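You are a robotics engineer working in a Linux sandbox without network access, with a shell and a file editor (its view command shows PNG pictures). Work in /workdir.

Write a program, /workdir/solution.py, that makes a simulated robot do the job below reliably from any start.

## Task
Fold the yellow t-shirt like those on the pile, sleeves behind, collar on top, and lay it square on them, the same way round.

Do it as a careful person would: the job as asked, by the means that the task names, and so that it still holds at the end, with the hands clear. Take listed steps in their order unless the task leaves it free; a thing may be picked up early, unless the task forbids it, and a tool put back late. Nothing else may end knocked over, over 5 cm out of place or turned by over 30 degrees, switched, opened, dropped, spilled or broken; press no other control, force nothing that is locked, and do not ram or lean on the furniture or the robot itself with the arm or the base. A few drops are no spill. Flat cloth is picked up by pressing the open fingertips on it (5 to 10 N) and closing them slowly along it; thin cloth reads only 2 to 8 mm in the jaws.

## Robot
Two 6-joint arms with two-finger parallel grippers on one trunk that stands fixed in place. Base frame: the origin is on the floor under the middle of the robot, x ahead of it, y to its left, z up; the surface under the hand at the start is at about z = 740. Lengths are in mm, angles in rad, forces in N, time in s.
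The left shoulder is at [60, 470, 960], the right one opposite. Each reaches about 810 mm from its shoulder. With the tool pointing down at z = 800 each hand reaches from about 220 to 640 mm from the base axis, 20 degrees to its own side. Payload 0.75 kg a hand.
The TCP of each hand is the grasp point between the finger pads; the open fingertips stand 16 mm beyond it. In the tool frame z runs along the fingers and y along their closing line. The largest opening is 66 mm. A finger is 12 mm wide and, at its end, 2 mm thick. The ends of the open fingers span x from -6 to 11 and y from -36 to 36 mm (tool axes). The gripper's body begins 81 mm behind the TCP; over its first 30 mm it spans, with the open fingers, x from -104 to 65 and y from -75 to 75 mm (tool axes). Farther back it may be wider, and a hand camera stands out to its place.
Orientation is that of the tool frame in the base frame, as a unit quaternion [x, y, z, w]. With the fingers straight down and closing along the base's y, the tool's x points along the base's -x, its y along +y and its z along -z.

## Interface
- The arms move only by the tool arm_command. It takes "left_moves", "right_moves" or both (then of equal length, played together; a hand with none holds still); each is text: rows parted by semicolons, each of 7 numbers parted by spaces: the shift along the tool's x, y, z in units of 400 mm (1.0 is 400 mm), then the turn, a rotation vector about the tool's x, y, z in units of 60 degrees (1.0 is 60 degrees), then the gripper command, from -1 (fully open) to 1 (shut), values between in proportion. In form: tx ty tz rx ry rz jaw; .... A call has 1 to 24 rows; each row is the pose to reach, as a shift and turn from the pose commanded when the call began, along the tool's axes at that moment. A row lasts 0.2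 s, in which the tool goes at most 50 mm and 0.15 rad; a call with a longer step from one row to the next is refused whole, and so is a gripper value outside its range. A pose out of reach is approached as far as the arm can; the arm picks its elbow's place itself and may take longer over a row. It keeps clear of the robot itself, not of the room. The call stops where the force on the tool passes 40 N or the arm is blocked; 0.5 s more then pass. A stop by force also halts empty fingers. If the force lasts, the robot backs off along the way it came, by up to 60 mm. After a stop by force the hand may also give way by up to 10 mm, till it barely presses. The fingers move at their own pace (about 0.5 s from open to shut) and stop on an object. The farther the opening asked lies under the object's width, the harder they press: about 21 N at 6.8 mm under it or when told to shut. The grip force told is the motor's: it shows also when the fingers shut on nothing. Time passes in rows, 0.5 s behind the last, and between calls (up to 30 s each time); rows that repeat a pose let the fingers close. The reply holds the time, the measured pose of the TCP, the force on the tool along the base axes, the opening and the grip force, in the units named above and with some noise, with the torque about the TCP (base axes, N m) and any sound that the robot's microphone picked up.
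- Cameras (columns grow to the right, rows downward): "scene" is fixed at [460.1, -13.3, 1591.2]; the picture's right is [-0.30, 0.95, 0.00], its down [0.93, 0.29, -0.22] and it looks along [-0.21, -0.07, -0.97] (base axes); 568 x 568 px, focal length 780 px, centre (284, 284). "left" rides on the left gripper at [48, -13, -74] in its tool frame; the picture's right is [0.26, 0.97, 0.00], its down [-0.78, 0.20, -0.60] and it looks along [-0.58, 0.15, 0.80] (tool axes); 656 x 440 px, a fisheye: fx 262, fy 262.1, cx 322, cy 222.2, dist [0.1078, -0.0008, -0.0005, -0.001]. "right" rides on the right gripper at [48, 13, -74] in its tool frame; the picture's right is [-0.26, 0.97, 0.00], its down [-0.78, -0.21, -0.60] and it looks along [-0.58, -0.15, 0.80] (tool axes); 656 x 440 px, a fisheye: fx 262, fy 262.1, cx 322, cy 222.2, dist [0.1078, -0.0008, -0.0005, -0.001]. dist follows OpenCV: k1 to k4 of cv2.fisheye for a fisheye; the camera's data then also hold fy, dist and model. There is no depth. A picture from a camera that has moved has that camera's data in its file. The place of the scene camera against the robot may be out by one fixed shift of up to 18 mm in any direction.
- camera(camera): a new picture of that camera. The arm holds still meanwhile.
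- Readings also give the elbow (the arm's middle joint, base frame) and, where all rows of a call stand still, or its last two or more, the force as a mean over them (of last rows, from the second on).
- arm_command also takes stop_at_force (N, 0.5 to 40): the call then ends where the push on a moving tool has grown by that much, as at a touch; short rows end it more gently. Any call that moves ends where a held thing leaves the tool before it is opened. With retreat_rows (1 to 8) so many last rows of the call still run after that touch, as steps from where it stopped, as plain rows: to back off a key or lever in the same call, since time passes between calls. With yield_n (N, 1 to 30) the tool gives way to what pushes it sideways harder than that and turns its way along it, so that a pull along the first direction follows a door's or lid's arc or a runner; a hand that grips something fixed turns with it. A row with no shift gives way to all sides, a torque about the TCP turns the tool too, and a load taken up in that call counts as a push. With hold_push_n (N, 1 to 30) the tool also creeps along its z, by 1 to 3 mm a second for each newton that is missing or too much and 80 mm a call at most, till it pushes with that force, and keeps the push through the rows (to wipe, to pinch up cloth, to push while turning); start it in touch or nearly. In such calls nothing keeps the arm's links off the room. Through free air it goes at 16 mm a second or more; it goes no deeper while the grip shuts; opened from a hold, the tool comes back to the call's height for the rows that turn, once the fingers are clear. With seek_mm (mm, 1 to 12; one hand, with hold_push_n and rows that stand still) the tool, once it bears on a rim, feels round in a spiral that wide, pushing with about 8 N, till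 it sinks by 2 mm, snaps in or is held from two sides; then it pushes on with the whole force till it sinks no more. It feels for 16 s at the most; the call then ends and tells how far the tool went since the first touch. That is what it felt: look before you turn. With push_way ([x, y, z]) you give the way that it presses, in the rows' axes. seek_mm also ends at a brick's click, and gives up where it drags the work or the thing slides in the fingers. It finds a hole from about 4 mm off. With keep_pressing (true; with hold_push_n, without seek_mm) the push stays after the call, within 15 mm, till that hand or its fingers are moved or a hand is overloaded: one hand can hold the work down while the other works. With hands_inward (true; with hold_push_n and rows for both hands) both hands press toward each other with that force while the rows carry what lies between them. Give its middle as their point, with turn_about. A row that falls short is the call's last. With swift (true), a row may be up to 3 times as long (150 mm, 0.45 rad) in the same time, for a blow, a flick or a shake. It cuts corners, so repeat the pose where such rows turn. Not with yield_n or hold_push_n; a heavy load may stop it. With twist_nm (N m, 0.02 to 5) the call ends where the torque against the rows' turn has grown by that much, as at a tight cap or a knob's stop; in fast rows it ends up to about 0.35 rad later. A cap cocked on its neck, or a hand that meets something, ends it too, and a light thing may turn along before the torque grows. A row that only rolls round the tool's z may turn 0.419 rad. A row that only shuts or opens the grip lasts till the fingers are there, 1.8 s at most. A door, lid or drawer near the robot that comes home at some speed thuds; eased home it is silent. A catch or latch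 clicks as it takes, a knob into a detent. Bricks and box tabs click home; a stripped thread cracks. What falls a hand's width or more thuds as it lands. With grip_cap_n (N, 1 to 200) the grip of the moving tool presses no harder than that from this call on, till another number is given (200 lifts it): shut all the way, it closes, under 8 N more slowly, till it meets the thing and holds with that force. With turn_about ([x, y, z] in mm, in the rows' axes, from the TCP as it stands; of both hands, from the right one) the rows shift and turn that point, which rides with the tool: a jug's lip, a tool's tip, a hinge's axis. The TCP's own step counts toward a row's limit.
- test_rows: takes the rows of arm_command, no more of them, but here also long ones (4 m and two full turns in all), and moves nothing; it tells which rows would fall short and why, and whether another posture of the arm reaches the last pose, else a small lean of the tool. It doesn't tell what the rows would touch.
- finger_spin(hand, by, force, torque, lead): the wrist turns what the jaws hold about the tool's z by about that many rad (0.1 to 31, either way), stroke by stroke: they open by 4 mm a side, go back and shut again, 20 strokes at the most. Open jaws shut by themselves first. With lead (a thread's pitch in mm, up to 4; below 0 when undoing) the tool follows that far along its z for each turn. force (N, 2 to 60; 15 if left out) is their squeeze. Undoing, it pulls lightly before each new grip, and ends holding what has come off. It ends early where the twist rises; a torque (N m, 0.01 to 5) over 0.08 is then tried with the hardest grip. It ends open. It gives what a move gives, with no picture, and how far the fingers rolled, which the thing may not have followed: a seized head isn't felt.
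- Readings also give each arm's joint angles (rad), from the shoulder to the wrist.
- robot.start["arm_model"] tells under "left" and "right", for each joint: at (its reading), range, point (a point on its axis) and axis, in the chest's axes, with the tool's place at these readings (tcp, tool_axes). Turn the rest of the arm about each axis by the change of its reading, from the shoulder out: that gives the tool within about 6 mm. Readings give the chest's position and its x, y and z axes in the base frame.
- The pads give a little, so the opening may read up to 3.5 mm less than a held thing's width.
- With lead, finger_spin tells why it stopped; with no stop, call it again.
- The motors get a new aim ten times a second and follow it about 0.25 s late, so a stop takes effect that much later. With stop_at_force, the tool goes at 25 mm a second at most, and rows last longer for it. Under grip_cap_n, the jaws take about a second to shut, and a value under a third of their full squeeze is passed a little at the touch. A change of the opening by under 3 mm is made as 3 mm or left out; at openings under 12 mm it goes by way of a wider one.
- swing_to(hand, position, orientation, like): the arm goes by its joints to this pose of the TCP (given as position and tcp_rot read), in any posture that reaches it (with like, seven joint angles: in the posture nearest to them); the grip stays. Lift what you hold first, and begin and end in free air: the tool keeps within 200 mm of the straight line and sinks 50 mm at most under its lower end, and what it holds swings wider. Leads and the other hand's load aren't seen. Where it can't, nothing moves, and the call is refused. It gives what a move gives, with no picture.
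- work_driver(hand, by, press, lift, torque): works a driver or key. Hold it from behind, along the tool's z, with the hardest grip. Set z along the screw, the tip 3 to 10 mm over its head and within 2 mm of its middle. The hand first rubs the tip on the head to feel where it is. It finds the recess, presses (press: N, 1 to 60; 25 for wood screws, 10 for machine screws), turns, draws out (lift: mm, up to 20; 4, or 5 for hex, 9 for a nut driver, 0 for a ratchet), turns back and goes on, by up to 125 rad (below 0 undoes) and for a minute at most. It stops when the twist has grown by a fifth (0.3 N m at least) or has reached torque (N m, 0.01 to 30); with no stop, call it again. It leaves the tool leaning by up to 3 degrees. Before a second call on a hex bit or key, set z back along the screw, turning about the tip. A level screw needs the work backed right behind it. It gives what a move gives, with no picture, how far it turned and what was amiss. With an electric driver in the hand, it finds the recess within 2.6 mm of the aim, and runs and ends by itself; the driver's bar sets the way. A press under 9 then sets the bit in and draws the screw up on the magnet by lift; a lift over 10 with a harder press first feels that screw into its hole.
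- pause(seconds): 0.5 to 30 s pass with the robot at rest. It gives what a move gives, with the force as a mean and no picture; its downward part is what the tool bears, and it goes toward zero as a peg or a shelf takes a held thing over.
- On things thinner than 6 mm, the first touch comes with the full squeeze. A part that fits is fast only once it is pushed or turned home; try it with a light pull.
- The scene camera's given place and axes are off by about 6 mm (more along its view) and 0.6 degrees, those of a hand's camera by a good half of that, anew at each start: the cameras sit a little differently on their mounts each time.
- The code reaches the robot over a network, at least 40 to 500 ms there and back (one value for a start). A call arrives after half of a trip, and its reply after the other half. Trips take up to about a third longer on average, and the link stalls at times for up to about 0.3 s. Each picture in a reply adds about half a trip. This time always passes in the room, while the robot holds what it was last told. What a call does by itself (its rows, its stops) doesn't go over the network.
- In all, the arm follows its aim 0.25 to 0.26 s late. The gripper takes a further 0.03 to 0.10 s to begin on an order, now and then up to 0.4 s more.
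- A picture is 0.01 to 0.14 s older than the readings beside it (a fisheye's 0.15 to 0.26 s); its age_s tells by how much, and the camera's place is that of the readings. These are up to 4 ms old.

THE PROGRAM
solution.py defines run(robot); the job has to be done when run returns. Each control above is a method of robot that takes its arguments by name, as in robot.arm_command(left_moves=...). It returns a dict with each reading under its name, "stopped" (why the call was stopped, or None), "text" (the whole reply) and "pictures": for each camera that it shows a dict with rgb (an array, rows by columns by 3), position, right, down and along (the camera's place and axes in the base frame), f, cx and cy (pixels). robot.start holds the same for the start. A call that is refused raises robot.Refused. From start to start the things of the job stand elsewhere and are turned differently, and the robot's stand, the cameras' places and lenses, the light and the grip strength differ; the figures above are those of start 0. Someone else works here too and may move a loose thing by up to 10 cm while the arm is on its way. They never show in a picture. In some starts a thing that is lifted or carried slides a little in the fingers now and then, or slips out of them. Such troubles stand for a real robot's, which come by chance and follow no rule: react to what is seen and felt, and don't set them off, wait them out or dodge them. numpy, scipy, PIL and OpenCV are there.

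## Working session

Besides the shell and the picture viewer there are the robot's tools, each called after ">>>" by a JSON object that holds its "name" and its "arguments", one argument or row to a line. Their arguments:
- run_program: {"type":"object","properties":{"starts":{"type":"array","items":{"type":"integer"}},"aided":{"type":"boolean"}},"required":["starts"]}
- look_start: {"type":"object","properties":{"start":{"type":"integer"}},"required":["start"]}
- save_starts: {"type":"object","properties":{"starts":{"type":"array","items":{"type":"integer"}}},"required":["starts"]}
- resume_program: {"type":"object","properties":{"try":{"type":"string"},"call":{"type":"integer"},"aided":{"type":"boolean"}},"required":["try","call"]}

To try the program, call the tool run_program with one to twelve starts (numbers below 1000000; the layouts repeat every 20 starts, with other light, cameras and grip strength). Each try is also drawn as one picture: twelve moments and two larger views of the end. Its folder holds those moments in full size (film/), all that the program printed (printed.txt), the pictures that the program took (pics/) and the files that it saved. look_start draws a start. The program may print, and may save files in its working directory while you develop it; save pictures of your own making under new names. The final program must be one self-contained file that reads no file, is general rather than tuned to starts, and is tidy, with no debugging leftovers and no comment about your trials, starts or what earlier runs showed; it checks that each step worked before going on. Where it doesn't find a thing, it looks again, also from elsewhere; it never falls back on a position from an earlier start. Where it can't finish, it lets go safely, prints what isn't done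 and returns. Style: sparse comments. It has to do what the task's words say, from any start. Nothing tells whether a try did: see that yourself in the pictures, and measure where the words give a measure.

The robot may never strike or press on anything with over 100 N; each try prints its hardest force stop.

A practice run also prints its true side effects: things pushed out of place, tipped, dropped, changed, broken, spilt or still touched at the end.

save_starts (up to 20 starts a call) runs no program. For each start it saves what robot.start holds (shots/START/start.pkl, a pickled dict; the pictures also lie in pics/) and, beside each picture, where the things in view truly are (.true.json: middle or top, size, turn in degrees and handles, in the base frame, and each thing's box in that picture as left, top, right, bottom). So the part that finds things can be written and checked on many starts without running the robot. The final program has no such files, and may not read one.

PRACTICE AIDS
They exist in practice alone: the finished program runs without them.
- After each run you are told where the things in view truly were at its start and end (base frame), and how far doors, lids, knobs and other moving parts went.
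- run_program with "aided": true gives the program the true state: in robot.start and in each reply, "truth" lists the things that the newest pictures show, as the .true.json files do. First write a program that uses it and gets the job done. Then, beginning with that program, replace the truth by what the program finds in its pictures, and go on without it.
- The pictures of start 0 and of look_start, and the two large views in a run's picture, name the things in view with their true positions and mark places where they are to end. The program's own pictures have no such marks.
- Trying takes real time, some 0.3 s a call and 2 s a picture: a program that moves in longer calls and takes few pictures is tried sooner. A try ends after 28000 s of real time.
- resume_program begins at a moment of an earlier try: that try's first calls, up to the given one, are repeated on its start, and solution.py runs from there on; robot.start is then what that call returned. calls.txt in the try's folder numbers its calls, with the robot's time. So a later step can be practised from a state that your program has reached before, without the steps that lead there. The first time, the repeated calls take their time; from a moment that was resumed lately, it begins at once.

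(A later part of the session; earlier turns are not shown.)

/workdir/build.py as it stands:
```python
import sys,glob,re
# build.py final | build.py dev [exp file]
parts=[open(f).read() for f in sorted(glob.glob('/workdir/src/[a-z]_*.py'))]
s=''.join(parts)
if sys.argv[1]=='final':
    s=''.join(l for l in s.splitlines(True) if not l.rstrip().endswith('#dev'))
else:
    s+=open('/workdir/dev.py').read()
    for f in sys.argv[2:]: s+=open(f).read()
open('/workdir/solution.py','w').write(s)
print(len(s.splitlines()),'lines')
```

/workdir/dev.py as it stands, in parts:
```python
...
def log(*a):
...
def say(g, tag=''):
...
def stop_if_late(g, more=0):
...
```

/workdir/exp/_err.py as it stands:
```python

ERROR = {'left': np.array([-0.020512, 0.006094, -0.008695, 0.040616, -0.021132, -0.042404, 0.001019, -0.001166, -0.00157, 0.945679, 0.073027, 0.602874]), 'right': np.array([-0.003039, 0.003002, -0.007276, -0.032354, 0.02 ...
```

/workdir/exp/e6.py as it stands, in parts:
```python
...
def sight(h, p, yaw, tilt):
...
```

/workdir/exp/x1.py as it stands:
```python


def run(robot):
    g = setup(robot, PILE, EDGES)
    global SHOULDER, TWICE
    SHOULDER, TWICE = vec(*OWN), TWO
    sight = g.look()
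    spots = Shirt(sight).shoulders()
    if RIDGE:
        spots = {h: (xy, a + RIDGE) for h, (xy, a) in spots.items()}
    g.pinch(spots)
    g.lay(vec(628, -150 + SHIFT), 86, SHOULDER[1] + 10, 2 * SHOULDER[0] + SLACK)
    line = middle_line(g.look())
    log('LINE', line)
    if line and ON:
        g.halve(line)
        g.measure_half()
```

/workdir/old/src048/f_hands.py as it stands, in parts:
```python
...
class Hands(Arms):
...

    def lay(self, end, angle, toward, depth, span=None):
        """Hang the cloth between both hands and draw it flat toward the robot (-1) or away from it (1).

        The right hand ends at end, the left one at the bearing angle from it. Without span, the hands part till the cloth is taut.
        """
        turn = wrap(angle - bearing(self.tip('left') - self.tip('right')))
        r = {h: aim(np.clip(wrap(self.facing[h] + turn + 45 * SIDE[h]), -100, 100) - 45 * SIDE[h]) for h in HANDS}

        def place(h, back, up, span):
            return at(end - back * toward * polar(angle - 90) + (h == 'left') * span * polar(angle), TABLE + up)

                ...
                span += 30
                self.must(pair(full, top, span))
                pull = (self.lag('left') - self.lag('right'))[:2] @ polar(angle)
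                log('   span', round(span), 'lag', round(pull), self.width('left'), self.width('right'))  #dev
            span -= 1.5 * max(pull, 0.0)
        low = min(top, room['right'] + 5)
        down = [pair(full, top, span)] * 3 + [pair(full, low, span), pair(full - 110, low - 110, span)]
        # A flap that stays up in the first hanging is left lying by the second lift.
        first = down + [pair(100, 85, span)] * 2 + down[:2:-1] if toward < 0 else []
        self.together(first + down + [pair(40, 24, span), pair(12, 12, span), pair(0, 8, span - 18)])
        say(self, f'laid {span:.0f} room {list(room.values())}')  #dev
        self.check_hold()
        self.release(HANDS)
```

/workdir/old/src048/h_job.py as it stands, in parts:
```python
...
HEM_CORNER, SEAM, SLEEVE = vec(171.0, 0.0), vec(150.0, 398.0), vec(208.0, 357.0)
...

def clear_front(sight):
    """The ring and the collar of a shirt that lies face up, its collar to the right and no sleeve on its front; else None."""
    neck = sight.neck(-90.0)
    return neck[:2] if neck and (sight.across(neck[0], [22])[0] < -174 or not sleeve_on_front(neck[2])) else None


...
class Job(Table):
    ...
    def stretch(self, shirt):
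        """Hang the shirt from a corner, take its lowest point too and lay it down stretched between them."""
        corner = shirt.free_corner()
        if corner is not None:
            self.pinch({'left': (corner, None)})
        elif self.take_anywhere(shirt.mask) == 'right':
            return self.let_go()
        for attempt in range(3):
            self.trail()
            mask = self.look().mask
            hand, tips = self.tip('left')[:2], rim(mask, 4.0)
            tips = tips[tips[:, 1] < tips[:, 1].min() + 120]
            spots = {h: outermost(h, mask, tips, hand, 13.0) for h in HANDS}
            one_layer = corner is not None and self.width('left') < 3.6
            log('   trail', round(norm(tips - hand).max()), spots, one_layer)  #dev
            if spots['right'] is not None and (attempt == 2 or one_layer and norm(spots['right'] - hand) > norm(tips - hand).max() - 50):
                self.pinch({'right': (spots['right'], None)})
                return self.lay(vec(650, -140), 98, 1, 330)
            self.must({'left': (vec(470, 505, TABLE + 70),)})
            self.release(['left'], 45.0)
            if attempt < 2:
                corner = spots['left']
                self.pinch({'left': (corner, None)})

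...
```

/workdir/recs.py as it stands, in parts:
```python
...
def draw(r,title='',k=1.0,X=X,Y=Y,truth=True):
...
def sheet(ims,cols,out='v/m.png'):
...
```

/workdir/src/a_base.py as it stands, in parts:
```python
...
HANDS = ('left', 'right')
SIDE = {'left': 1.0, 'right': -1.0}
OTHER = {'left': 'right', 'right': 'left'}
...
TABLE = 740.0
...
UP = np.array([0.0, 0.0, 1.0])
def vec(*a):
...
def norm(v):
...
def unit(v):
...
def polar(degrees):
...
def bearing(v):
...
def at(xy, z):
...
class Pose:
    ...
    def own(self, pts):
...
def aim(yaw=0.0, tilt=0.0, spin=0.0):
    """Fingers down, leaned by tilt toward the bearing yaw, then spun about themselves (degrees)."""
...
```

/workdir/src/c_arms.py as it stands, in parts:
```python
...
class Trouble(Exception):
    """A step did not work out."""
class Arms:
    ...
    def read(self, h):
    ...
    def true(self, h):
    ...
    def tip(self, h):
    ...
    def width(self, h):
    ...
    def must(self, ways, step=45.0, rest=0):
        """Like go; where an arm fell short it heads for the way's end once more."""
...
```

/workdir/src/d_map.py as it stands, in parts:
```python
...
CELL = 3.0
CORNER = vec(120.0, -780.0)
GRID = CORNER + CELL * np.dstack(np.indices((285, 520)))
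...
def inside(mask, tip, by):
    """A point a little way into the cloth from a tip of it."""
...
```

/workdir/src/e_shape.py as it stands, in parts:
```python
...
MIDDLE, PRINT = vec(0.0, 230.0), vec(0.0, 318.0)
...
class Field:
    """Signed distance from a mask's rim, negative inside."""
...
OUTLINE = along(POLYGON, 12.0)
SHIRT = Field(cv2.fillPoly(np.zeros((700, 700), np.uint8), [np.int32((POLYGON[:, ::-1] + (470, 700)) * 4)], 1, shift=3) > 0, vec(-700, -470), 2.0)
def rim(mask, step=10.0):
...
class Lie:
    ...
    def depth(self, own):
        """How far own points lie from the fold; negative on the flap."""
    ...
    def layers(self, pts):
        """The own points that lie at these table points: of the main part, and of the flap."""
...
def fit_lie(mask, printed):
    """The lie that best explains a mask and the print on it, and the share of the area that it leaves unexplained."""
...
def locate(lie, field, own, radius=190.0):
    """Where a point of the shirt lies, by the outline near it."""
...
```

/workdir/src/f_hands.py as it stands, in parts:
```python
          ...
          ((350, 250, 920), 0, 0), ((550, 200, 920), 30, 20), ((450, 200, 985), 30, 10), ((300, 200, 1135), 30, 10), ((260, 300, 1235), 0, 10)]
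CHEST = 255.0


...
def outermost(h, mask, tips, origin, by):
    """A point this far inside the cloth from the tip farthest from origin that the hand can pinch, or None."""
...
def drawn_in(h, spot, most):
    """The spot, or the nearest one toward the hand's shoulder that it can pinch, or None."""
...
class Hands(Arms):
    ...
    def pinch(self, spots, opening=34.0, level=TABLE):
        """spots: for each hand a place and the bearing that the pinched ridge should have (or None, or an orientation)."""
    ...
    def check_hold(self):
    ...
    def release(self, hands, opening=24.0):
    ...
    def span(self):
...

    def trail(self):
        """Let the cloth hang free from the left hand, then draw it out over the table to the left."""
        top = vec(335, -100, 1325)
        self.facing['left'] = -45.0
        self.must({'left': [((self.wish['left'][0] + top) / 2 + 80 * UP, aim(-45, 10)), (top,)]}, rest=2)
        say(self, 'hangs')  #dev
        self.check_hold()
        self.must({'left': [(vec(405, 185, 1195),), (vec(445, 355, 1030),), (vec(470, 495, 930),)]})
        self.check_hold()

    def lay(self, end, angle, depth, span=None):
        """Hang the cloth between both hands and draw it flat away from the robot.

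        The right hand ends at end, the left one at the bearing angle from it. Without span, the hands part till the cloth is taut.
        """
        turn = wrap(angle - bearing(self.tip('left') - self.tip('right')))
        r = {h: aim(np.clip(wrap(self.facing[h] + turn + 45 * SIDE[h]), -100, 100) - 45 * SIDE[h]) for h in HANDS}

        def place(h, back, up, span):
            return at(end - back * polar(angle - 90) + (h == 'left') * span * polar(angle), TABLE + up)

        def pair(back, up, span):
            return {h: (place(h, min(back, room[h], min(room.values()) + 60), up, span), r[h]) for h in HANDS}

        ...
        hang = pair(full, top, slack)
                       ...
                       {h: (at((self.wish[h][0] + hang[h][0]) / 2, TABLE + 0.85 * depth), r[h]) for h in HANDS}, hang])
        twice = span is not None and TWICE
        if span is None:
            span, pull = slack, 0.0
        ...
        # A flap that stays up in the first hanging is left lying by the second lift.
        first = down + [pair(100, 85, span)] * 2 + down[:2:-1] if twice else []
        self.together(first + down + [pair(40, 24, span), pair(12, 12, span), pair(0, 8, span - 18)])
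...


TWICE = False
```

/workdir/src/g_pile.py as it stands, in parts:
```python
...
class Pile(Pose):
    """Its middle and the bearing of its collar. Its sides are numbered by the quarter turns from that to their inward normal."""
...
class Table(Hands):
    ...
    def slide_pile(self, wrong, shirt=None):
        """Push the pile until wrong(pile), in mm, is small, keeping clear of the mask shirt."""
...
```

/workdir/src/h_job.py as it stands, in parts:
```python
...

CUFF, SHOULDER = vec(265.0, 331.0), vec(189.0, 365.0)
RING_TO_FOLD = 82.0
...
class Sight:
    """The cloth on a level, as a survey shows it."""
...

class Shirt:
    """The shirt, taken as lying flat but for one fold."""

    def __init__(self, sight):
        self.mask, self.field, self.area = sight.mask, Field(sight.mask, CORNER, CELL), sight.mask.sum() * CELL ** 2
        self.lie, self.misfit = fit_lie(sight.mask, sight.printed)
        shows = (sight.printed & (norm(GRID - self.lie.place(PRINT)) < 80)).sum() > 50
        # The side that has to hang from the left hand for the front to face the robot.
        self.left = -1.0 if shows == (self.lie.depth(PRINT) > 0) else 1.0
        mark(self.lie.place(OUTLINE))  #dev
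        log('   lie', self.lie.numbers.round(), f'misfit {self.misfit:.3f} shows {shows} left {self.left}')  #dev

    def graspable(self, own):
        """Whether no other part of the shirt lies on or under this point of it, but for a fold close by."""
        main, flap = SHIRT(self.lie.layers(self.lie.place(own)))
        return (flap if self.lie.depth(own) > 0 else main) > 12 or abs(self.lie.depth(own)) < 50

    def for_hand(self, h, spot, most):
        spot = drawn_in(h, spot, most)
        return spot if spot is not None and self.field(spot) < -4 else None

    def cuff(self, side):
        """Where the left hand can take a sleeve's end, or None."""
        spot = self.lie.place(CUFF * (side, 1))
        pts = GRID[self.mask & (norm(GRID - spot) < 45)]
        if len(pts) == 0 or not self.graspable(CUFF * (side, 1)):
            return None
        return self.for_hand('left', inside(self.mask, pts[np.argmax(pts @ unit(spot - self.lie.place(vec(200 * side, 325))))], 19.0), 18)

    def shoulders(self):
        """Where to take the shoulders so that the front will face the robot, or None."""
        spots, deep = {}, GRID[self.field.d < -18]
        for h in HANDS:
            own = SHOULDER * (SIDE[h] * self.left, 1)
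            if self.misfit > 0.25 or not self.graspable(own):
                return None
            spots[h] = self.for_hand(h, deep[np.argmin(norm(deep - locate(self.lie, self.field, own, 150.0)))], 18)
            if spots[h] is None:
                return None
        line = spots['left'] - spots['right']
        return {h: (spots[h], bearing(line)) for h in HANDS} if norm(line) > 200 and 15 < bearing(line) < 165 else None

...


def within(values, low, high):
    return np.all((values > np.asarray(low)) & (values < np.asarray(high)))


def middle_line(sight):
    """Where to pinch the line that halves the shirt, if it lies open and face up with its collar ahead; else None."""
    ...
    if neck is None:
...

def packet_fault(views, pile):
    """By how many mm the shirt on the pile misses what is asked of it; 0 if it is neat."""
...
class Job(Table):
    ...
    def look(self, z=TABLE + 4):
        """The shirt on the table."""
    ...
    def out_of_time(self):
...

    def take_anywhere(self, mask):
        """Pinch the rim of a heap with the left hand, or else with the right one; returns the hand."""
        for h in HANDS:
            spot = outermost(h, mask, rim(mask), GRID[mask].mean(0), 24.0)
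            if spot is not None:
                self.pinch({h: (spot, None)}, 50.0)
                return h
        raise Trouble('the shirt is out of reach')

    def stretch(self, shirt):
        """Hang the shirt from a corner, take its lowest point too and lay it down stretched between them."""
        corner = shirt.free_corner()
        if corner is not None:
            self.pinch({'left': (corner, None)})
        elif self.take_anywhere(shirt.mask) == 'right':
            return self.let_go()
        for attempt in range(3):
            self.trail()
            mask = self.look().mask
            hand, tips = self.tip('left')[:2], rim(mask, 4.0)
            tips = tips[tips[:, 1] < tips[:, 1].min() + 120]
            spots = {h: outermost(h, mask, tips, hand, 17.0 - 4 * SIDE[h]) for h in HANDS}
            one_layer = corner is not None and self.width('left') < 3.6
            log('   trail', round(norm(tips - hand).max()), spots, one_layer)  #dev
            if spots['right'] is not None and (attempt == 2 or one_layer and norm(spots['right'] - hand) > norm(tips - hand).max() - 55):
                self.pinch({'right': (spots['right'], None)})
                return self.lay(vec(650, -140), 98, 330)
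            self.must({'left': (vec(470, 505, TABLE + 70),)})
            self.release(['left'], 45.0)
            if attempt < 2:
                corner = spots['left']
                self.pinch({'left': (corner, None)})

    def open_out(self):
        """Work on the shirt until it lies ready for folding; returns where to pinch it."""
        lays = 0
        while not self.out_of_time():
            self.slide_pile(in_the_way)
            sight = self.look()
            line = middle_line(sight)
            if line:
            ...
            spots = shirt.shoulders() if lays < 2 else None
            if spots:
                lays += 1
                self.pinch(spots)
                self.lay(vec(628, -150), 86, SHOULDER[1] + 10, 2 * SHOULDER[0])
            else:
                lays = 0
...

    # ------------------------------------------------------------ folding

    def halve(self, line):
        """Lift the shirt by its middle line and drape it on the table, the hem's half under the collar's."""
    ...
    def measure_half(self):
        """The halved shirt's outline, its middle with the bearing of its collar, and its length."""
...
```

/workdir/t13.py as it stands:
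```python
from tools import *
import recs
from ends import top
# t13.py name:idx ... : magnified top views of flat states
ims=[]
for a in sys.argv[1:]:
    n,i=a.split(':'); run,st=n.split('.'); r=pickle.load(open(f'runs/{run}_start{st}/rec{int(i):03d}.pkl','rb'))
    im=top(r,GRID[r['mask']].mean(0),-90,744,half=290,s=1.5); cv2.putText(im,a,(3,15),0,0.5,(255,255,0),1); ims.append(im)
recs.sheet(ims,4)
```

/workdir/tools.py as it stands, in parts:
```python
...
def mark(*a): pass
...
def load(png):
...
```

```bash
cd /workdir && cat > mkres.py <<'EOF'
# mkres.py RUN_start call : writes exp/_err.py with calibration, commanded poses, pile and edges for a resume
import sys,pickle,glob,re,numpy as np
d=f'/workdir/runs/{sys.argv[1]}'; call=int(sys.argv[2])
t=[float(l.split()[1]) for l in open(d+'/calls.txt') if l.split()[0]==str(call)][0]
r=pickle.load(open(sorted(glob.glob(d+'/rec*.pkl'))[0],'rb'))
f=open(d+'/sent.pkl','rb'); S=[]
try:
    while 1: S.append(pickle.load(f))
except EOFError: pass
s=[x for x in S if x[0]<=t+0.06][-1]; print('call',call,'t',t,'sent at',s[0])
L=open(d+'/log.txt').read().splitlines()
nums=lambda x:[float(v) for v in re.findall(r'-?\d+\.?\d*',x)]
edges=nums([l for l in L if l.startswith('edges')][0])[:4]; home=pile=nums([l for l in L if l.startswith('pile [')][0])
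for l in L:
    m=re.match(r'\[([\d.]+) \d+s\] pile (\[[^\]]*\] -?\d+)',l)
    if m and float(m[1])<=t: pile=nums(m[2])
open('/workdir/exp/_err.py','w').write(f'''

def setup(robot):
    g = Job(robot)
    g.error = {{{', '.join(f"'{h}': np.array({[round(float(x),6) for x in e]})" for h,e in r['error'].items())}}}
    g.sent = {{{', '.join(f"'{h}': (np.array({p.tolist()}), Rot.from_quat({q.tolist()}))" for h,(p,q) in s[1].items())}}}
    g.jaw, g.edges, g.pushed = {s[2]}, vec(*{edges}), True
    g.pile, g.home = Pile(vec(*{pile[:2]}), {pile[2]}), Pile(vec(*{home[:2]}), {home[2]})
    g.wish = {{h: (g.tip(h), g.true(h)[1]) for h in HANDS}}
    return g


LATE = 9999
''')
EOF
python mkres.py 048_start28 108; sed -i 's/setup(robot, PILE, EDGES)/setup(robot)/' exp/x1.py; echo "OWN, TWO, RIDGE, SHIFT, SLACK, ON = (148, 394), False, 0, 20, 0, True" > exp/p.py; python build.py dev exp/_err.py exp/x1.py exp/p.py
```

```text
call 108 t 177.7 sent at 177.7
1451 lines
```

>>> {"name": "resume_program", "arguments": {
  "try": "048_start28",
  "call": 108,
  "aided": true
}}

```text
start 28: the program ran to its end; ended at 209 s after 18 calls; force stops 0; side effects: none; picture: runs/049_start28/film.png
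truly, at the start (base frame, mm): yellow t-shirt middle [528.0, 79.0, 775.0], its own corners (two of the hem, then the upper outer ends) [[450.0, 98.0, 742.0], [528.0, 103.0, 741.0], [527.0, -21.0, 741.0], [482.0, 162.0, 743.0]], the middle of its top edge [610.0, 12.0, 742.0], 17% lying open; folded yellow t-shirt middle [498.0, -317.0, 771.0], turned -96.0 degrees; folded yellow t-shirt middle [508.0, -319.0, 750.0], turned -98.0 degrees
truly, at the end (base frame, mm): yellow t-shirt middle [484.0, 31.0, 745.0], its own corners (two of the hem, then the upper outer ends) [[261.0, 226.0, 742.0], [231.0, -121.0, 726.0], [582.0, -166.0, 741.0], [602.0, 202.0, 743.0]], the middle of its top edge [567.0, 25.0, 752.0], 79% lying open
```

```bash
cd /workdir; cut -c1-200 runs/049_start28/log.txt; python t13.py 049.28:0 049.28:1; cp v/m.png v/m1.png
```

```text
[181.3 453s] look 0 open area 114 | l [ 270  295 1233] d[ 0 -5 -2] F[ 5 -5  9] w0.0 | r [ 268 -126 1228] d[-2  4 -7] F[1 3 1] w0.0
     own [[406, 77, 757], [649, -133, 747], [302, -4, 747], [597, 396, 758]] neck [362, 267, 742] open 0.65 top 768.0
   lie [ 41.  61.  96. 615. 148.] misfit 0.057 shows False left 1.0
[190.6 465s] down | l [503 357 742] d[ 6 -3 12] F[ 3  1 14] w34.2 | r [331 108 746] d[ 3  8 22] F[ 4 11 14] w34.1
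     own [[406, 77, 759], [650, -133, 747], [301, 0, 747], [597, 396, 758]] neck [362, 267, 742] open 0.65 top 768.0
[192.8 477s] pinched | l [505 357 742] d[ 8 -3 10] F[-1  0 12] w5.7 | r [335 109 746] d[ 7  9 22] F[-2 -4 13] w3.0
     own [[400, 83, 751], [641, -129, 747], [294, 10, 747], [595, 400, 757]] neck [366, 270, 745] open 0.62 top 770.0
[200.9 513s] laid 296 room [419.0, 394.0] | l [648 150 752] d[1 2 5] F[-13   7   4] w2.6 | r [ 625 -126  751] d[-2  4  3] F[-14  -8   3] w2.9
     own [[261, 226, 742], [231, -121, 725], [583, -163, 741], [604, 200, 743]] neck [566, 26, 752] open 0.78 top 768.0
[208.6 531s] look 1 open area 143 | l [ 269  296 1233] d[-1 -4 -2] F[ 4 -5 10] w0.0 | r [ 271 -125 1226] d[ 1  6 -9] F[ 0 -1 -5] w0.0
     own [[261, 226, 742], [231, -121, 726], [582, -166, 741], [602, 202, 743]] neck [567, 25, 752] open 0.79 top 766.0
   ring share 0.00
LINE None
```

View /workdir/v/m1.png

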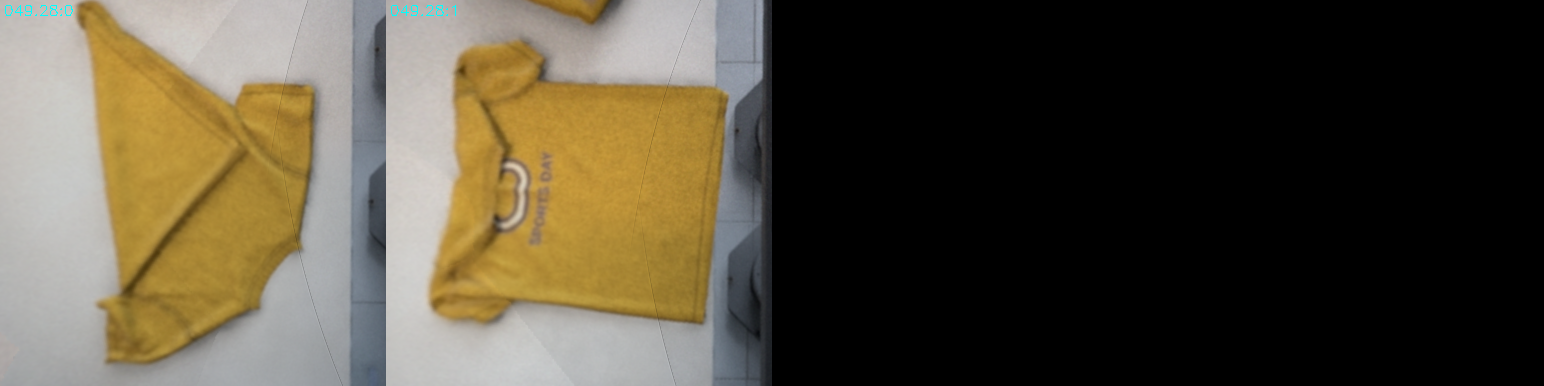

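View /workdir/runs/049_start28/film.png

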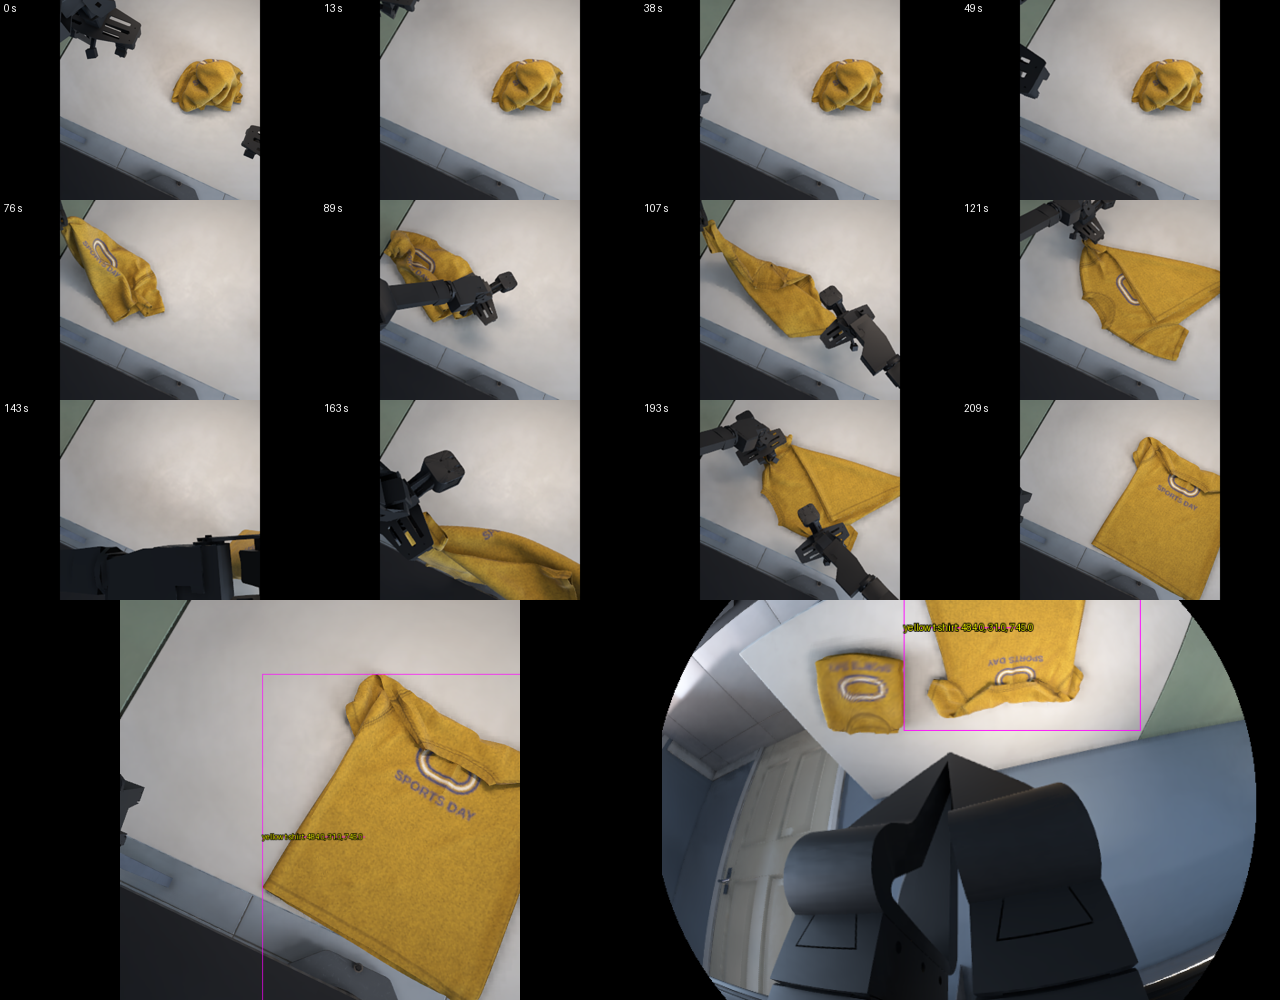

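```bash
cd /workdir
python - <<'EOF'
p='/workdir/src/f_hands.py'; s=open(p).read()
s=s.replace("def lay(self, end, angle, depth, span=None):","def lay(self, end, angle, toward, depth, span=None):")
s=s.replace("draw it flat away from the robot.","draw it flat toward the robot (-1) or away from it (1).")
s=s.replace("end - back * polar(angle - 90)","end - back * toward * polar(angle - 90)")
open(p,'w').write(s)
p='/workdir/src/h_job.py'; s=open(p).read()
s=s.replace("self.lay(vec(650, -140), 98, 330)","self.lay(vec(650, -140), 98, 1, 330)")
s=s.replace("vec(189.0, 365.0)","vec(148.0, 394.0)")
s=s.replace('''def middle_line(sight):''','''def far_corners(sight):
    """Where to take the hem of a shirt that lies on its front with the collar toward the robot, or None."""
    pts, spots = GRID[sight.mask], {}
    for h in HANDS:
        spots[h] = drawn_in(h, inside(sight.mask, pts[np.argmax(pts @ polar(45 * SIDE[h] - 8))], 21.0), 24)
        if spots[h] is None:
            return None
    line = spots['left'] - spots['right']
    log('   hem', spots, round(norm(line)))  #dev
    return {h: (spots[h], bearing(line)) for h in HANDS} if 250 < norm(line) < 345 and sight.printed.sum() < 80 else None


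def middle_line(sight):''')
s=s.replace('''            if spots:
                lays += 1
                self.pinch(spots)
                self.lay(vec(628, -150), 86, SHOULDER[1] + 10, 2 * SHOULDER[0])
''','''            if spots:
                lays += 1
                self.turn_face_up(spots)
''')
s=s.replace('''    def open_out(self):''','''    def turn_face_up(self, shoulders):
        """Lay the shirt out on its front by the shoulders, then turn it over by the hem, so that collar and sleeves fall open."""
        self.pinch(shoulders)
        self.lay(vec(255, -50), 82, -1, SHOULDER[1] + 10, 2 * SHOULDER[0])
        hem = far_corners(self.look())
        if hem:
            self.pinch(hem)
            self.lay(vec(268, -95), 86, -1, 450, min(self.span() + 8, 318))

    def open_out(self):''')
open(p,'w').write(s)
EOF
cat > exp/x1.py <<'EOF'


def run(robot):
    g = setup(robot)
    g.turn_face_up(Shirt(g.look()).shoulders())
    line = middle_line(g.look())
    log('LINE', line)
    if line:
        g.halve(line)
        g.measure_half()
EOF
python build.py dev exp/_err.py exp/x1.py
```

```text
1461 lines
```

>>> {"name": "resume_program", "arguments": {
  "try": "048_start28",
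  "call": 108,
  "aided": true
}}

```text
start 28: the program ran to its end; ended at 248 s after 32 calls; force stops 0; side effects: none; picture: runs/050_start28/film.png
truly, at the start (base frame, mm): yellow t-shirt middle [528.0, 79.0, 775.0], its own corners (two of the hem, then the upper outer ends) [[450.0, 98.0, 742.0], [528.0, 103.0, 741.0], [527.0, -21.0, 741.0], [482.0, 162.0, 743.0]], the middle of its top edge [610.0, 12.0, 742.0], 17% lying open; folded yellow t-shirt middle [498.0, -317.0, 771.0], turned -96.0 degrees; folded yellow t-shirt middle [508.0, -319.0, 750.0], turned -98.0 degrees
truly, at the end (base frame, mm): yellow t-shirt middle [454.0, 59.0, 746.0], its own corners (two of the hem, then the upper outer ends) [[281.0, 205.0, 753.0], [277.0, -119.0, 748.0], [594.0, -107.0, 764.0], [540.0, 293.0, 747.0]], the middle of its top edge [661.0, 63.0, 742.0], 79% lying open
```

```bash
cd /workdir; cut -c1-200 runs/050_start28/log.txt; n=$(ls runs/050_start28/rec*.pkl | wc -l); python t13.py $(for i in $(seq 0 $((n-1))); do echo 050.28:$i; done)
```

```text
[181.3 8s] look 0 open area 114 | l [ 270  295 1233] d[ 0 -5 -2] F[ 4 -4  5] w0.0 | r [ 267 -127 1227] d[-3  4 -8] F[-1 -3 -6] w0.0
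     own [[406, 77, 757], [649, -133, 747], [302, -4, 747], [597, 396, 758]] neck [362, 267, 742] open 0.65 top 768.0
   lie [ 40.  61.  95. 615. 148.] misfit 0.057 shows False left 1.0
[195.7 26s] down | l [506 360 742] d[ 6 -3 12] F[ 4  0 15] w34.3 | r [328 109 746] d[ 4  9 22] F[ 4 11 13] w34.1
     own [[406, 77, 758], [650, -133, 747], [301, -2, 746], [597, 396, 758]] neck [362, 267, 742] open 0.65 top 768.0
[197.9 37s] pinched | l [507 360 742] d[ 7 -3  9] F[ 0  0 12] w5.1 | r [333 108 746] d[ 8  8 22] F[-1 -1 12] w2.9
     own [[400, 81, 751], [644, -128, 749], [295, 6, 747], [595, 399, 757]] neck [367, 267, 745] open 0.62 top 770.0
[209.3 83s] laid 296 room [454.0, 454.0] | l [300 225 749] d[6 0 1] F[ 3 -3  1] w2.7 | r [257 -50 752] d[2 0 4] F[3 5 1] w2.7
     own [[656, 197, 743], [656, -133, 752], [316, -129, 759], [380, 272, 756]] neck [231, 98, 721] open 0.86 top 773.0
[216.6 101s] look 1 open area 155 | l [ 269  298 1233] d[-1 -2 -2] F[ 4 -4  9] w0.0 | r [ 269 -128 1229] d[-1  2 -6] F[ 0  0 -2] w0.0
     own [[656, 197, 743], [656, -134, 752], [316, -132, 761], [382, 275, 755]] neck [231, 98, 720] open 0.87 top 773.0
   hem {'left': array([668.62538918, 166.83271535]), 'right': array([ 645.2033854 , -120.62646023])} 288
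[223.2 108s] down | l [666 167 747] d[ 8 -6 24] F[ 9 -3 12] w34.1 | r [ 643 -118  749] d[ 9  9 26] F[ 8  3 13] w34.1
     own [[664, 194, 741], [658, -134, 747], [316, -133, 761], [386, 278, 755]] neck [229, 100, 722] open 0.88 top 772.0
[225.4 117s] pinched | l [669 165 747] d[12 -7 27] F[ 2 -1 14] w6.4 | r [ 645 -118  749] d[10  9 27] F[ 2  0 13] w7.5
     own [[656, 183, 741], [646, -129, 746], [292, -167, 753], [397, 282, 754]] neck [231, 99, 735] open 0.9 top 771.0
[236.3 163s] laid 292 room [445.0, 445.0] | l [291 181 750] d[3 2 2] F[ 3 -1  4] w4.3 | r [275 -93 749] d[7 2 1] F[6 6 4] w2.7
     own [[277, 197, 751], [278, -110, 751], [598, -105, 764], [540, 293, 747]] neck [664, 65, 742] open 0.77 top 772.0
[248.1 203s] look 2 open area 141 | l [ 270  297 1233] d[ 0 -3 -2] F[ 5 -5  8] w0.0 | r [ 270 -126 1226] d[-1  4 -9] F[-1 -1 -5] w0.0
     own [[281, 205, 753], [277, -119, 748], [594, -107, 764], [540, 293, 747]] neck [661, 63, 742] open 0.79 top 773.0
   ring [536.  57.] -3 share 1.00 collar [134.   6.] 0.046
   edge 0.012
   flat? -2 across -174 160 sleeves -206 234 hem [-200. -197. -191.] top [205. 208. 196.]
LINE None
```

View /workdir/v/m.png

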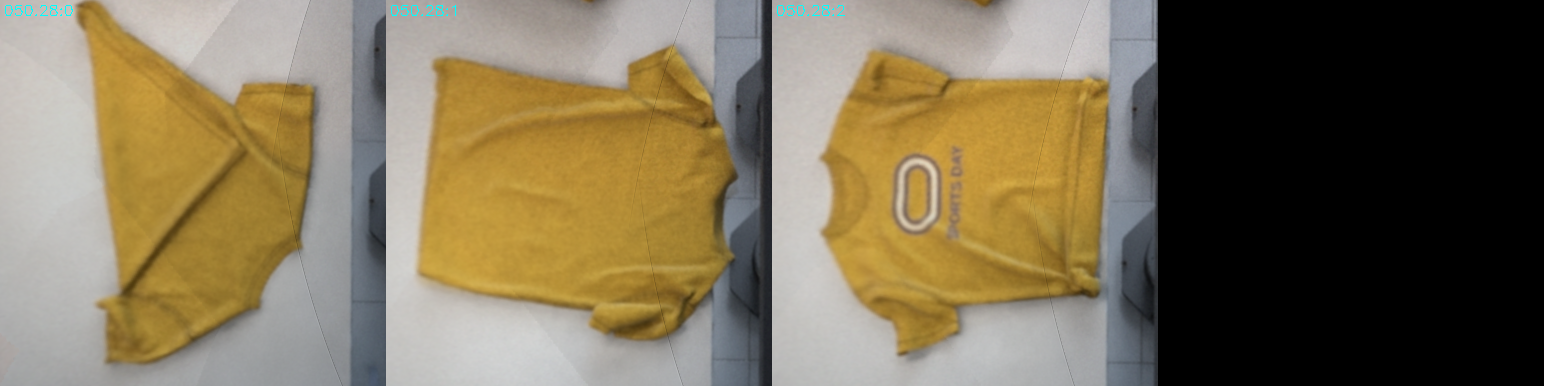

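```bash
cd /workdir
cp src/h_job.py old/h_job050.py; python - <<'EOF'
old=open('/workdir/old/src048/h_job.py').read()
p='/workdir/src/h_job.py'; s=open(p).read()
s=s.replace("CUFF, SHOULDER = vec(265.0, 331.0), vec(148.0, 394.0)","HEM_CORNER, SEAM, CUFF = vec(171.0, 0.0), vec(150.0, 398.0), vec(265.0, 331.0)")
a=s.index('class Shirt:'); b=s.index('def within(')
s=s[:a]+'''class Shirt:
    """The shirt, taken as lying flat but for one fold."""

    def __init__(self, sight):
        self.mask, self.field, self.area = sight.mask, Field(sight.mask, CORNER, CELL), sight.mask.sum() * CELL ** 2
        self.lie, self.misfit = fit_lie(sight.mask, sight.printed)
        shows = (sight.printed & (norm(GRID - self.lie.place(PRINT)) < 80)).sum() > 50
        self.face_up = shows == (self.lie.depth(PRINT) > 0)
        # Turns own points to the wearer's left and right side.
        self.left, self.right = (vec(side if self.face_up else -side, 1) for side in (1, -1))
        mark(self.lie.place(OUTLINE))  #dev
        log('   lie', self.lie.numbers.round(), f'misfit {self.misfit:.3f} shows {shows} up {self.face_up}')  #dev

    def for_hand(self, h, own, spot, most):
        """The spot, moved by up to most so that the hand reaches it; None if it can't, or would take a second layer there."""
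        main, flap = SHIRT(self.lie.layers(self.lie.place(own)))
        if self.misfit > 0.25 or (flap if self.lie.depth(own) > 0 else main) < 12 and abs(self.lie.depth(own)) > 50:
            return None
        spot = drawn_in(h, spot, most)
        return spot if spot is not None and self.field(spot) < -4 else None

    def corner(self, h, own, most=18):
        """Where a hand can take a corner of the hem or of a sleeve, or None."""
        spot = self.lie.place(own)
        pts = GRID[self.mask & (norm(GRID - spot) < 50)]
        if len(pts) == 0:
            return None
        outward = unit(spot - self.lie.place(own - (65 * np.sign(own[0]), -70 if own[1] < 100 else 6)))
        return self.for_hand(h, own, inside(self.mask, pts[np.argmax(pts @ outward)], 17.0), most)

    def left_side(self):
        """Spots on the front of the wearer's left side, at the hem for the left hand and at the shoulder for the right, or None."""
        seam, deep = SEAM * self.left, GRID[self.field.d < -12]
        left = self.corner('left', HEM_CORNER * self.left, 12)
        right = self.for_hand('right', seam, deep[np.argmin(norm(deep - locate(self.lie, self.field, seam)))], 36)
        if left is None or right is None or self.face_up == (self.lie.depth(seam) < -50):
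            return None
        line = left - right
        return {'left': (left, bearing(line)), 'right': (right, bearing(line))} if norm(line) > 300 and 15 < bearing(line) < 165 else None

    def hanging_point(self):
        """A hand and a corner to hang the shirt from, or None in a heap.

        From the wearer's right cuff in the right hand, the shirt comes down with its left side ready to be taken.
        From the left cuff in the left hand, it comes down with that right cuff free.
        """
        choices = [(h, self.corner(h, CUFF * side)) for h, side in (('right', self.right), ('left', self.left), ('left', self.right), ('right', self.left))]
        if self.area > 60e3:
            tips = rim(self.mask, 6.0)
            a, b = tips[list(np.unravel_index(np.argmax(norm(tips - tips[:, None])), (len(tips),) * 2))]
            apex = inside(self.mask, tips[np.argmax(np.abs((tips - a) @ polar(bearing(b - a) + 90)))], 17.0)
            choices += [(h, drawn_in(h, apex, 6)) for h in HANDS[::-1]]
        return next((choice for choice in choices if choice[1] is not None), None)


'''+s[b:]
a=s.index('def far_corners('); b=s.index('def packet_fault(')
s=s[:a]+old[old.index('def clear_front('):old.index('def packet_fault(')]+s[b:]
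a=s.index('    def take_anywhere('); b=s.index('    # ------------------------------------------------------------ folding')
s=s[:a]+'''    def take_anywhere(self, mask):
        """Pinch the rim of a heap with the left hand, or else with the right one; returns the hand."""
        for h in HANDS:
            spot = outermost(h, mask, rim(mask), GRID[mask].mean(0), 24.0)
            if spot is not None:
                self.pinch({h: (spot, None)}, 50.0)
                return h
        raise Trouble('the shirt is out of reach')

    def stretch(self, shirt):
        """Hang the shirt from a corner, take its lowest point too and lay it down stretched between them."""
        h, corner = shirt.hanging_point() or (self.take_anywhere(shirt.mask), None)
        for last in (False, False, True):
            if corner is not None:
                self.pinch({h: (corner, None)})
            self.trail(h)
            mask = self.look().mask
            hand, tips = self.tip(h)[:2], rim(mask, 4.0)
            behind = (hand - tips) @ unit(TRAILS[h][-1, :2] - TRAILS[h][0, :2])
            spots = {k: outermost(k, mask, tips[behind > behind.max() - 60], hand, 17.0 - 4 * SIDE[k]) for k in HANDS}
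            one_layer = corner is not None and self.width(h) < 3.6
            log('   trail', h, round(behind.max()), spots, one_layer)  #dev
            if spots[OTHER[h]] is not None and (last or one_layer and behind.max() > 300):
                self.pinch({OTHER[h]: (spots[OTHER[h]], None)})
                return self.lay(vec(655, -205), 99, 1, 330)
            self.must({h: (at(TRAILS[h][-1], TABLE + 70),)})
            self.release([h], 45.0)
            h = 'right' if spots['left'] is None else 'left'
            corner = spots[h]
            if corner is None:
                return

    def open_out(self):
        """Work on the shirt until it lies ready for folding; returns where to pinch it."""
        lays = 0
        while not self.out_of_time():
            self.slide_pile(in_the_way)
            sight = self.look()
            front = clear_front(sight)
            line = front and middle_line(sight, *front)
            if line:
                return line
            stop_if_late(self)  #dev
            shirt = Shirt(sight)
            spots = shirt.left_side() if lays < 2 else None
            if spots:
                lays += 1
                self.pinch(spots)
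                self.lay(vec(272, -105), 87, -1, 415, 402)
            else:
                lays = 0
                self.stretch(shirt)
        raise Trouble('the shirt does not open out')

'''+s[b:]
open(p,'w').write(s)
p='/workdir/src/f_hands.py'; s=open(p).read()
a=s.index('    def trail('); b=s.index('    def lay(')
s=s[:a]+'''    def trail(self, h):
        """Let the cloth hang free from one hand, then draw it out over the table."""
        top, *way = TRAILS[h]
        self.facing[h] = -45.0 * SIDE[h]
        self.must({h: [((self.wish[h][0] + top) / 2 + 80 * UP, aim(self.facing[h], 10)), (top,)]}, rest=2)
        say(self, 'hangs')  #dev
        self.check_hold()
        self.must({h: [(point,) for point in way]})
        self.check_hold()

'''+s[b:]
s=s.replace('CHEST = 255.0\n','''TRAILS = {'left': vec((335, -100, 1325), (405, 185, 1195), (445, 355, 1030), (470, 495, 930)),
          'right': vec((290, 125, 1325), (500, -75, 1195), (630, -195, 1030), (730, -290, 930))}
CHEST = 255.0
''')
s=s.replace("        twice = span is not None and TWICE\n","").replace("if twice else []","if toward < 0 else []").replace("\n\nTWICE = False\n","")
open(p,'w').write(s)
EOF
tail -5 src/f_hands.py | cat -A | tail -4; cat > t11.py <<'EOF'
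from tools import *
import recs
from multiprocessing import Pool
R=[r for k in sys.argv[1].split(',') for r in pickle.load(open(f'v/prep{k}.pkl','rb')) if r['tag']=='open' and int(sys.argv[2])<r['mask'].sum()*9e-3<=int(sys.argv[3])]
def one(r):
    s=Shirt(Sight(None,744,r['mask'],r['printed']))
    spots=s.left_side(); c=s.hanging_point()
    r['marks']=[s.lie.place(OUTLINE)]+([spots[h][0] for h in HANDS] if spots else [c[1]] if c is not None else []); r['tag']=f'm{s.misfit:.2f} {"up" if s.face_up else "dn"} '+('side' if spots else c[0] if c else '-')
    return recs.draw(r,r['name'][1:],0.9,X=(220,780),Y=(-250,520))
with Pool(2) as P: ims=P.map(one,R)
print(len(ims)); recs.sheet(ims,8)
EOF
python t11.py 048,046 60 125
```

```text
        self.together(first + down + [pair(40, 24, span), pair(12, 12, span), pair(0, 8, span - 18)])$
        say(self, f'laid {span:.0f} room {list(room.values())}')  #dev$
        self.check_hold()$
        self.release(HANDS)$
75
```

View /workdir/v/m.png

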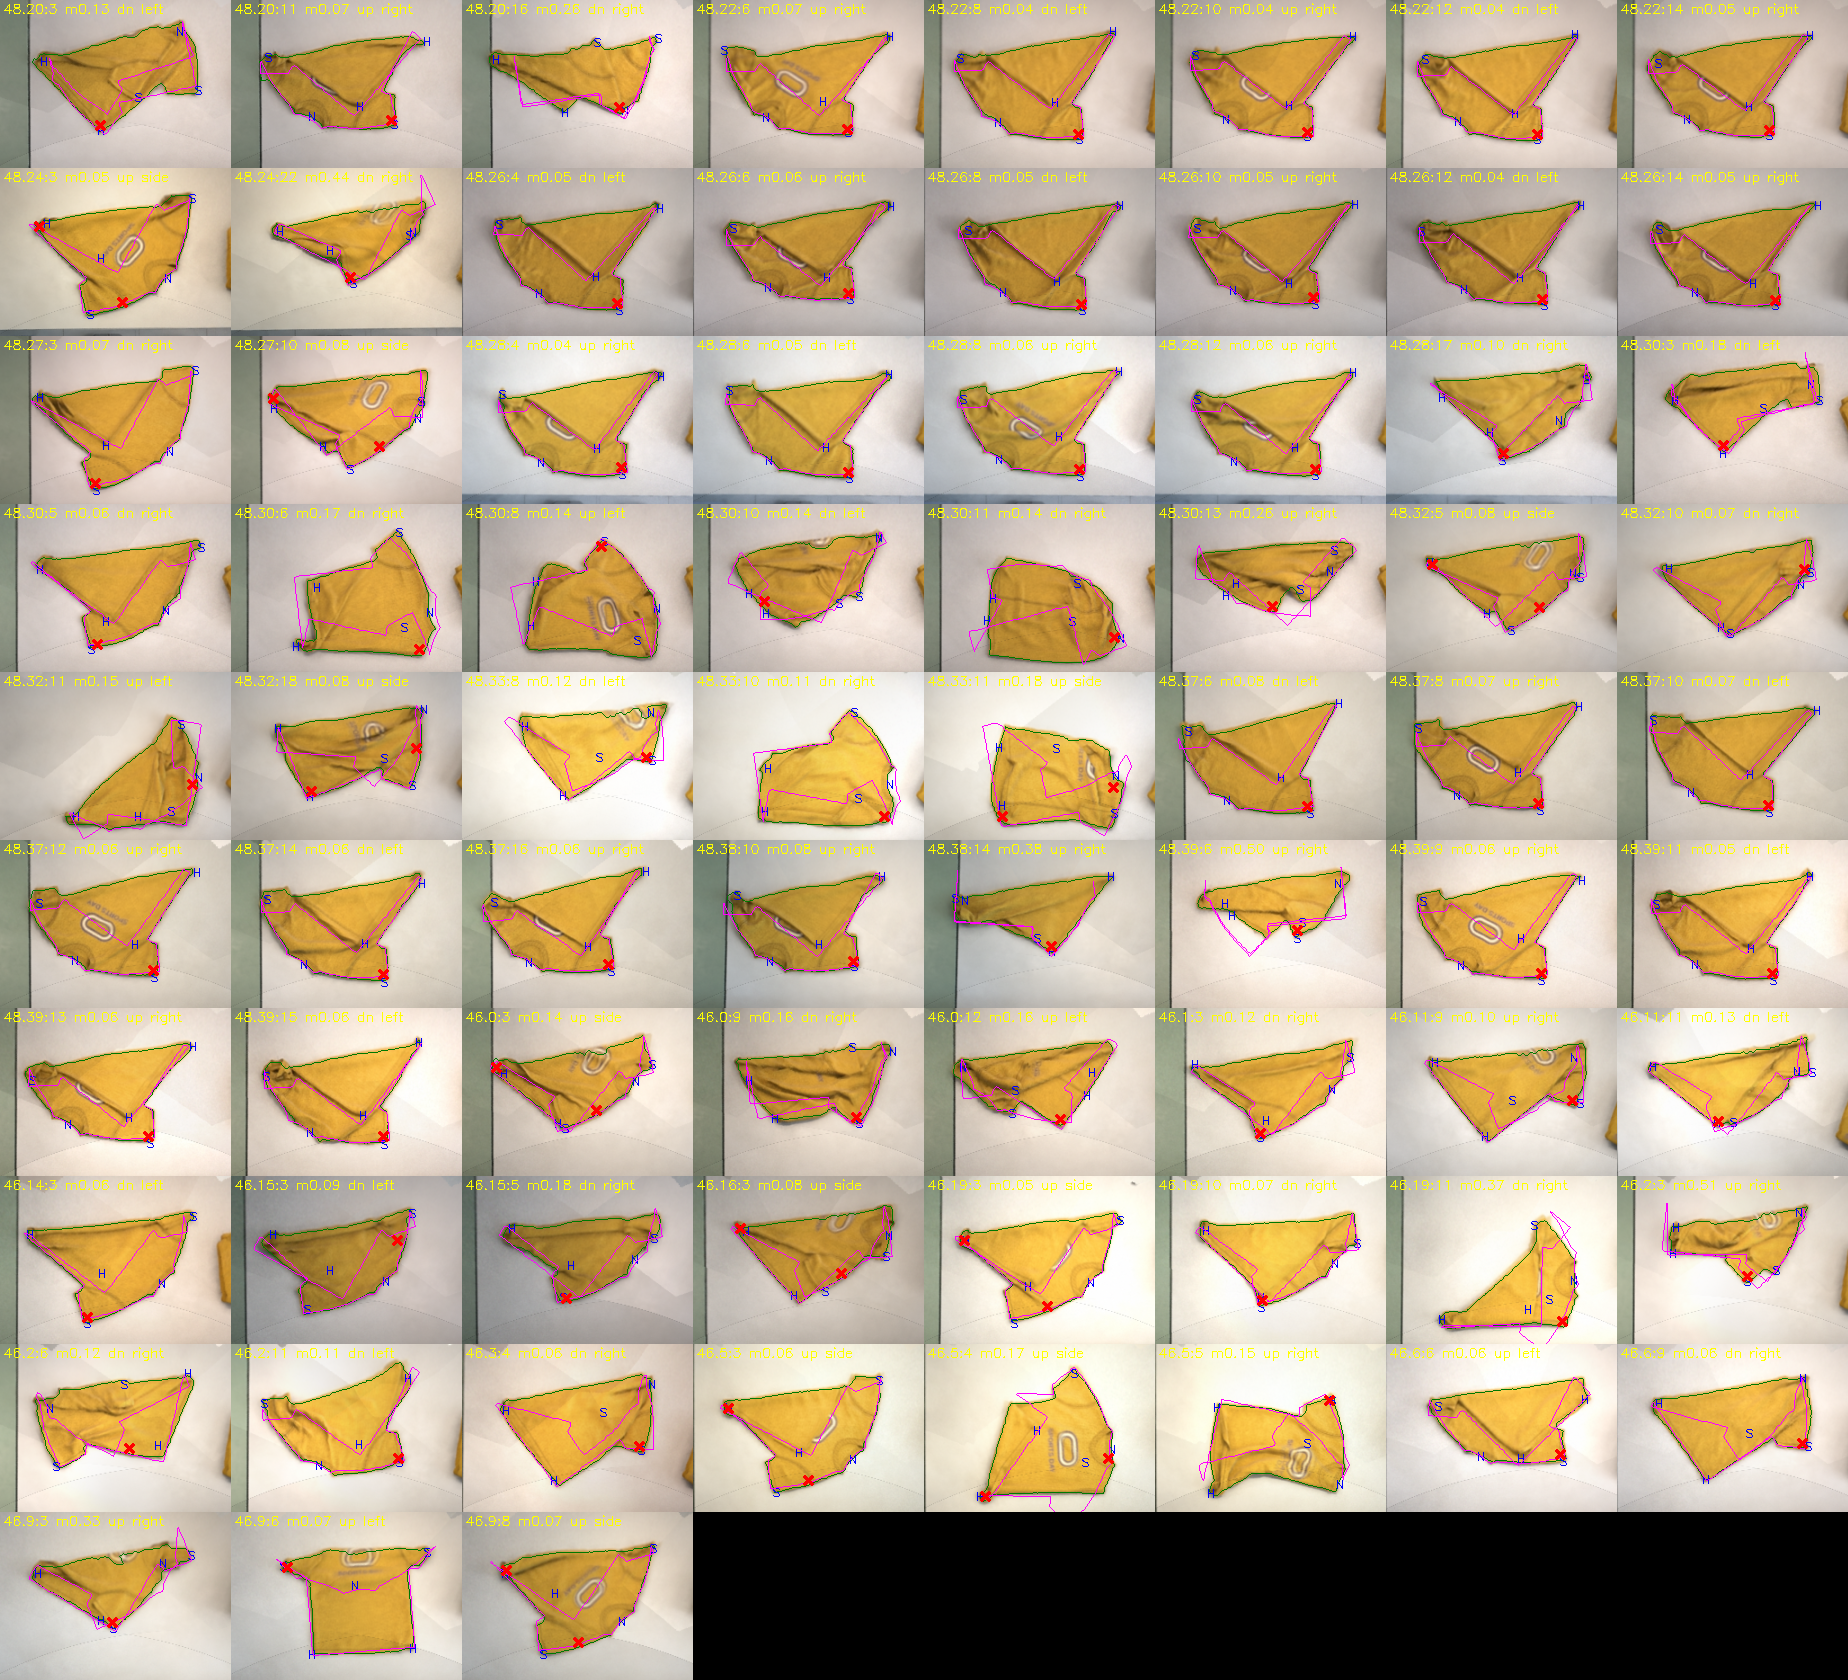

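```bash
cd /workdir && python - <<'EOF'
p='/workdir/src/h_job.py'; s=open(p).read()
s=s.replace("if left is None or right is None or self.face_up","if self.misfit > 0.15 or left is None or right is None or self.face_up")
open(p,'w').write(s)
EOF
cat > exp/x1.py <<'EOF'


def run(robot):
    g = setup(robot)
    s = Shirt(g.look())
    s.left, s.right = s.right, s.left
    g.stretch(s)
    s = Shirt(g.look())
    log('next', s.left_side(), s.hanging_point())
EOF
python build.py dev exp/_err.py exp/x1.py
```

```text
1444 lines
```

>>> {"name": "resume_program", "arguments": {
  "try": "048_start28",
  "call": 108,
  "aided": true
}}

```text
start 28: the program ran to its end; ended at 236 s after 31 calls; force stops 0; side effects: none; picture: runs/051_start28/film.png
truly, at the start (base frame, mm): yellow t-shirt middle [528.0, 79.0, 775.0], its own corners (two of the hem, then the upper outer ends) [[450.0, 98.0, 742.0], [528.0, 103.0, 741.0], [527.0, -21.0, 741.0], [482.0, 162.0, 743.0]], the middle of its top edge [610.0, 12.0, 742.0], 17% lying open; folded yellow t-shirt middle [498.0, -317.0, 771.0], turned -96.0 degrees; folded yellow t-shirt middle [508.0, -319.0, 750.0], turned -98.0 degrees
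truly, at the end (base frame, mm): yellow t-shirt middle [514.0, 42.0, 745.0], its own corners (two of the hem, then the upper outer ends) [[264.0, 189.0, 742.0], [307.0, -146.0, 742.0], [640.0, -195.0, 750.0], [579.0, 320.0, 751.0]], the middle of its top edge [532.0, 43.0, 746.0], 73% lying open
```

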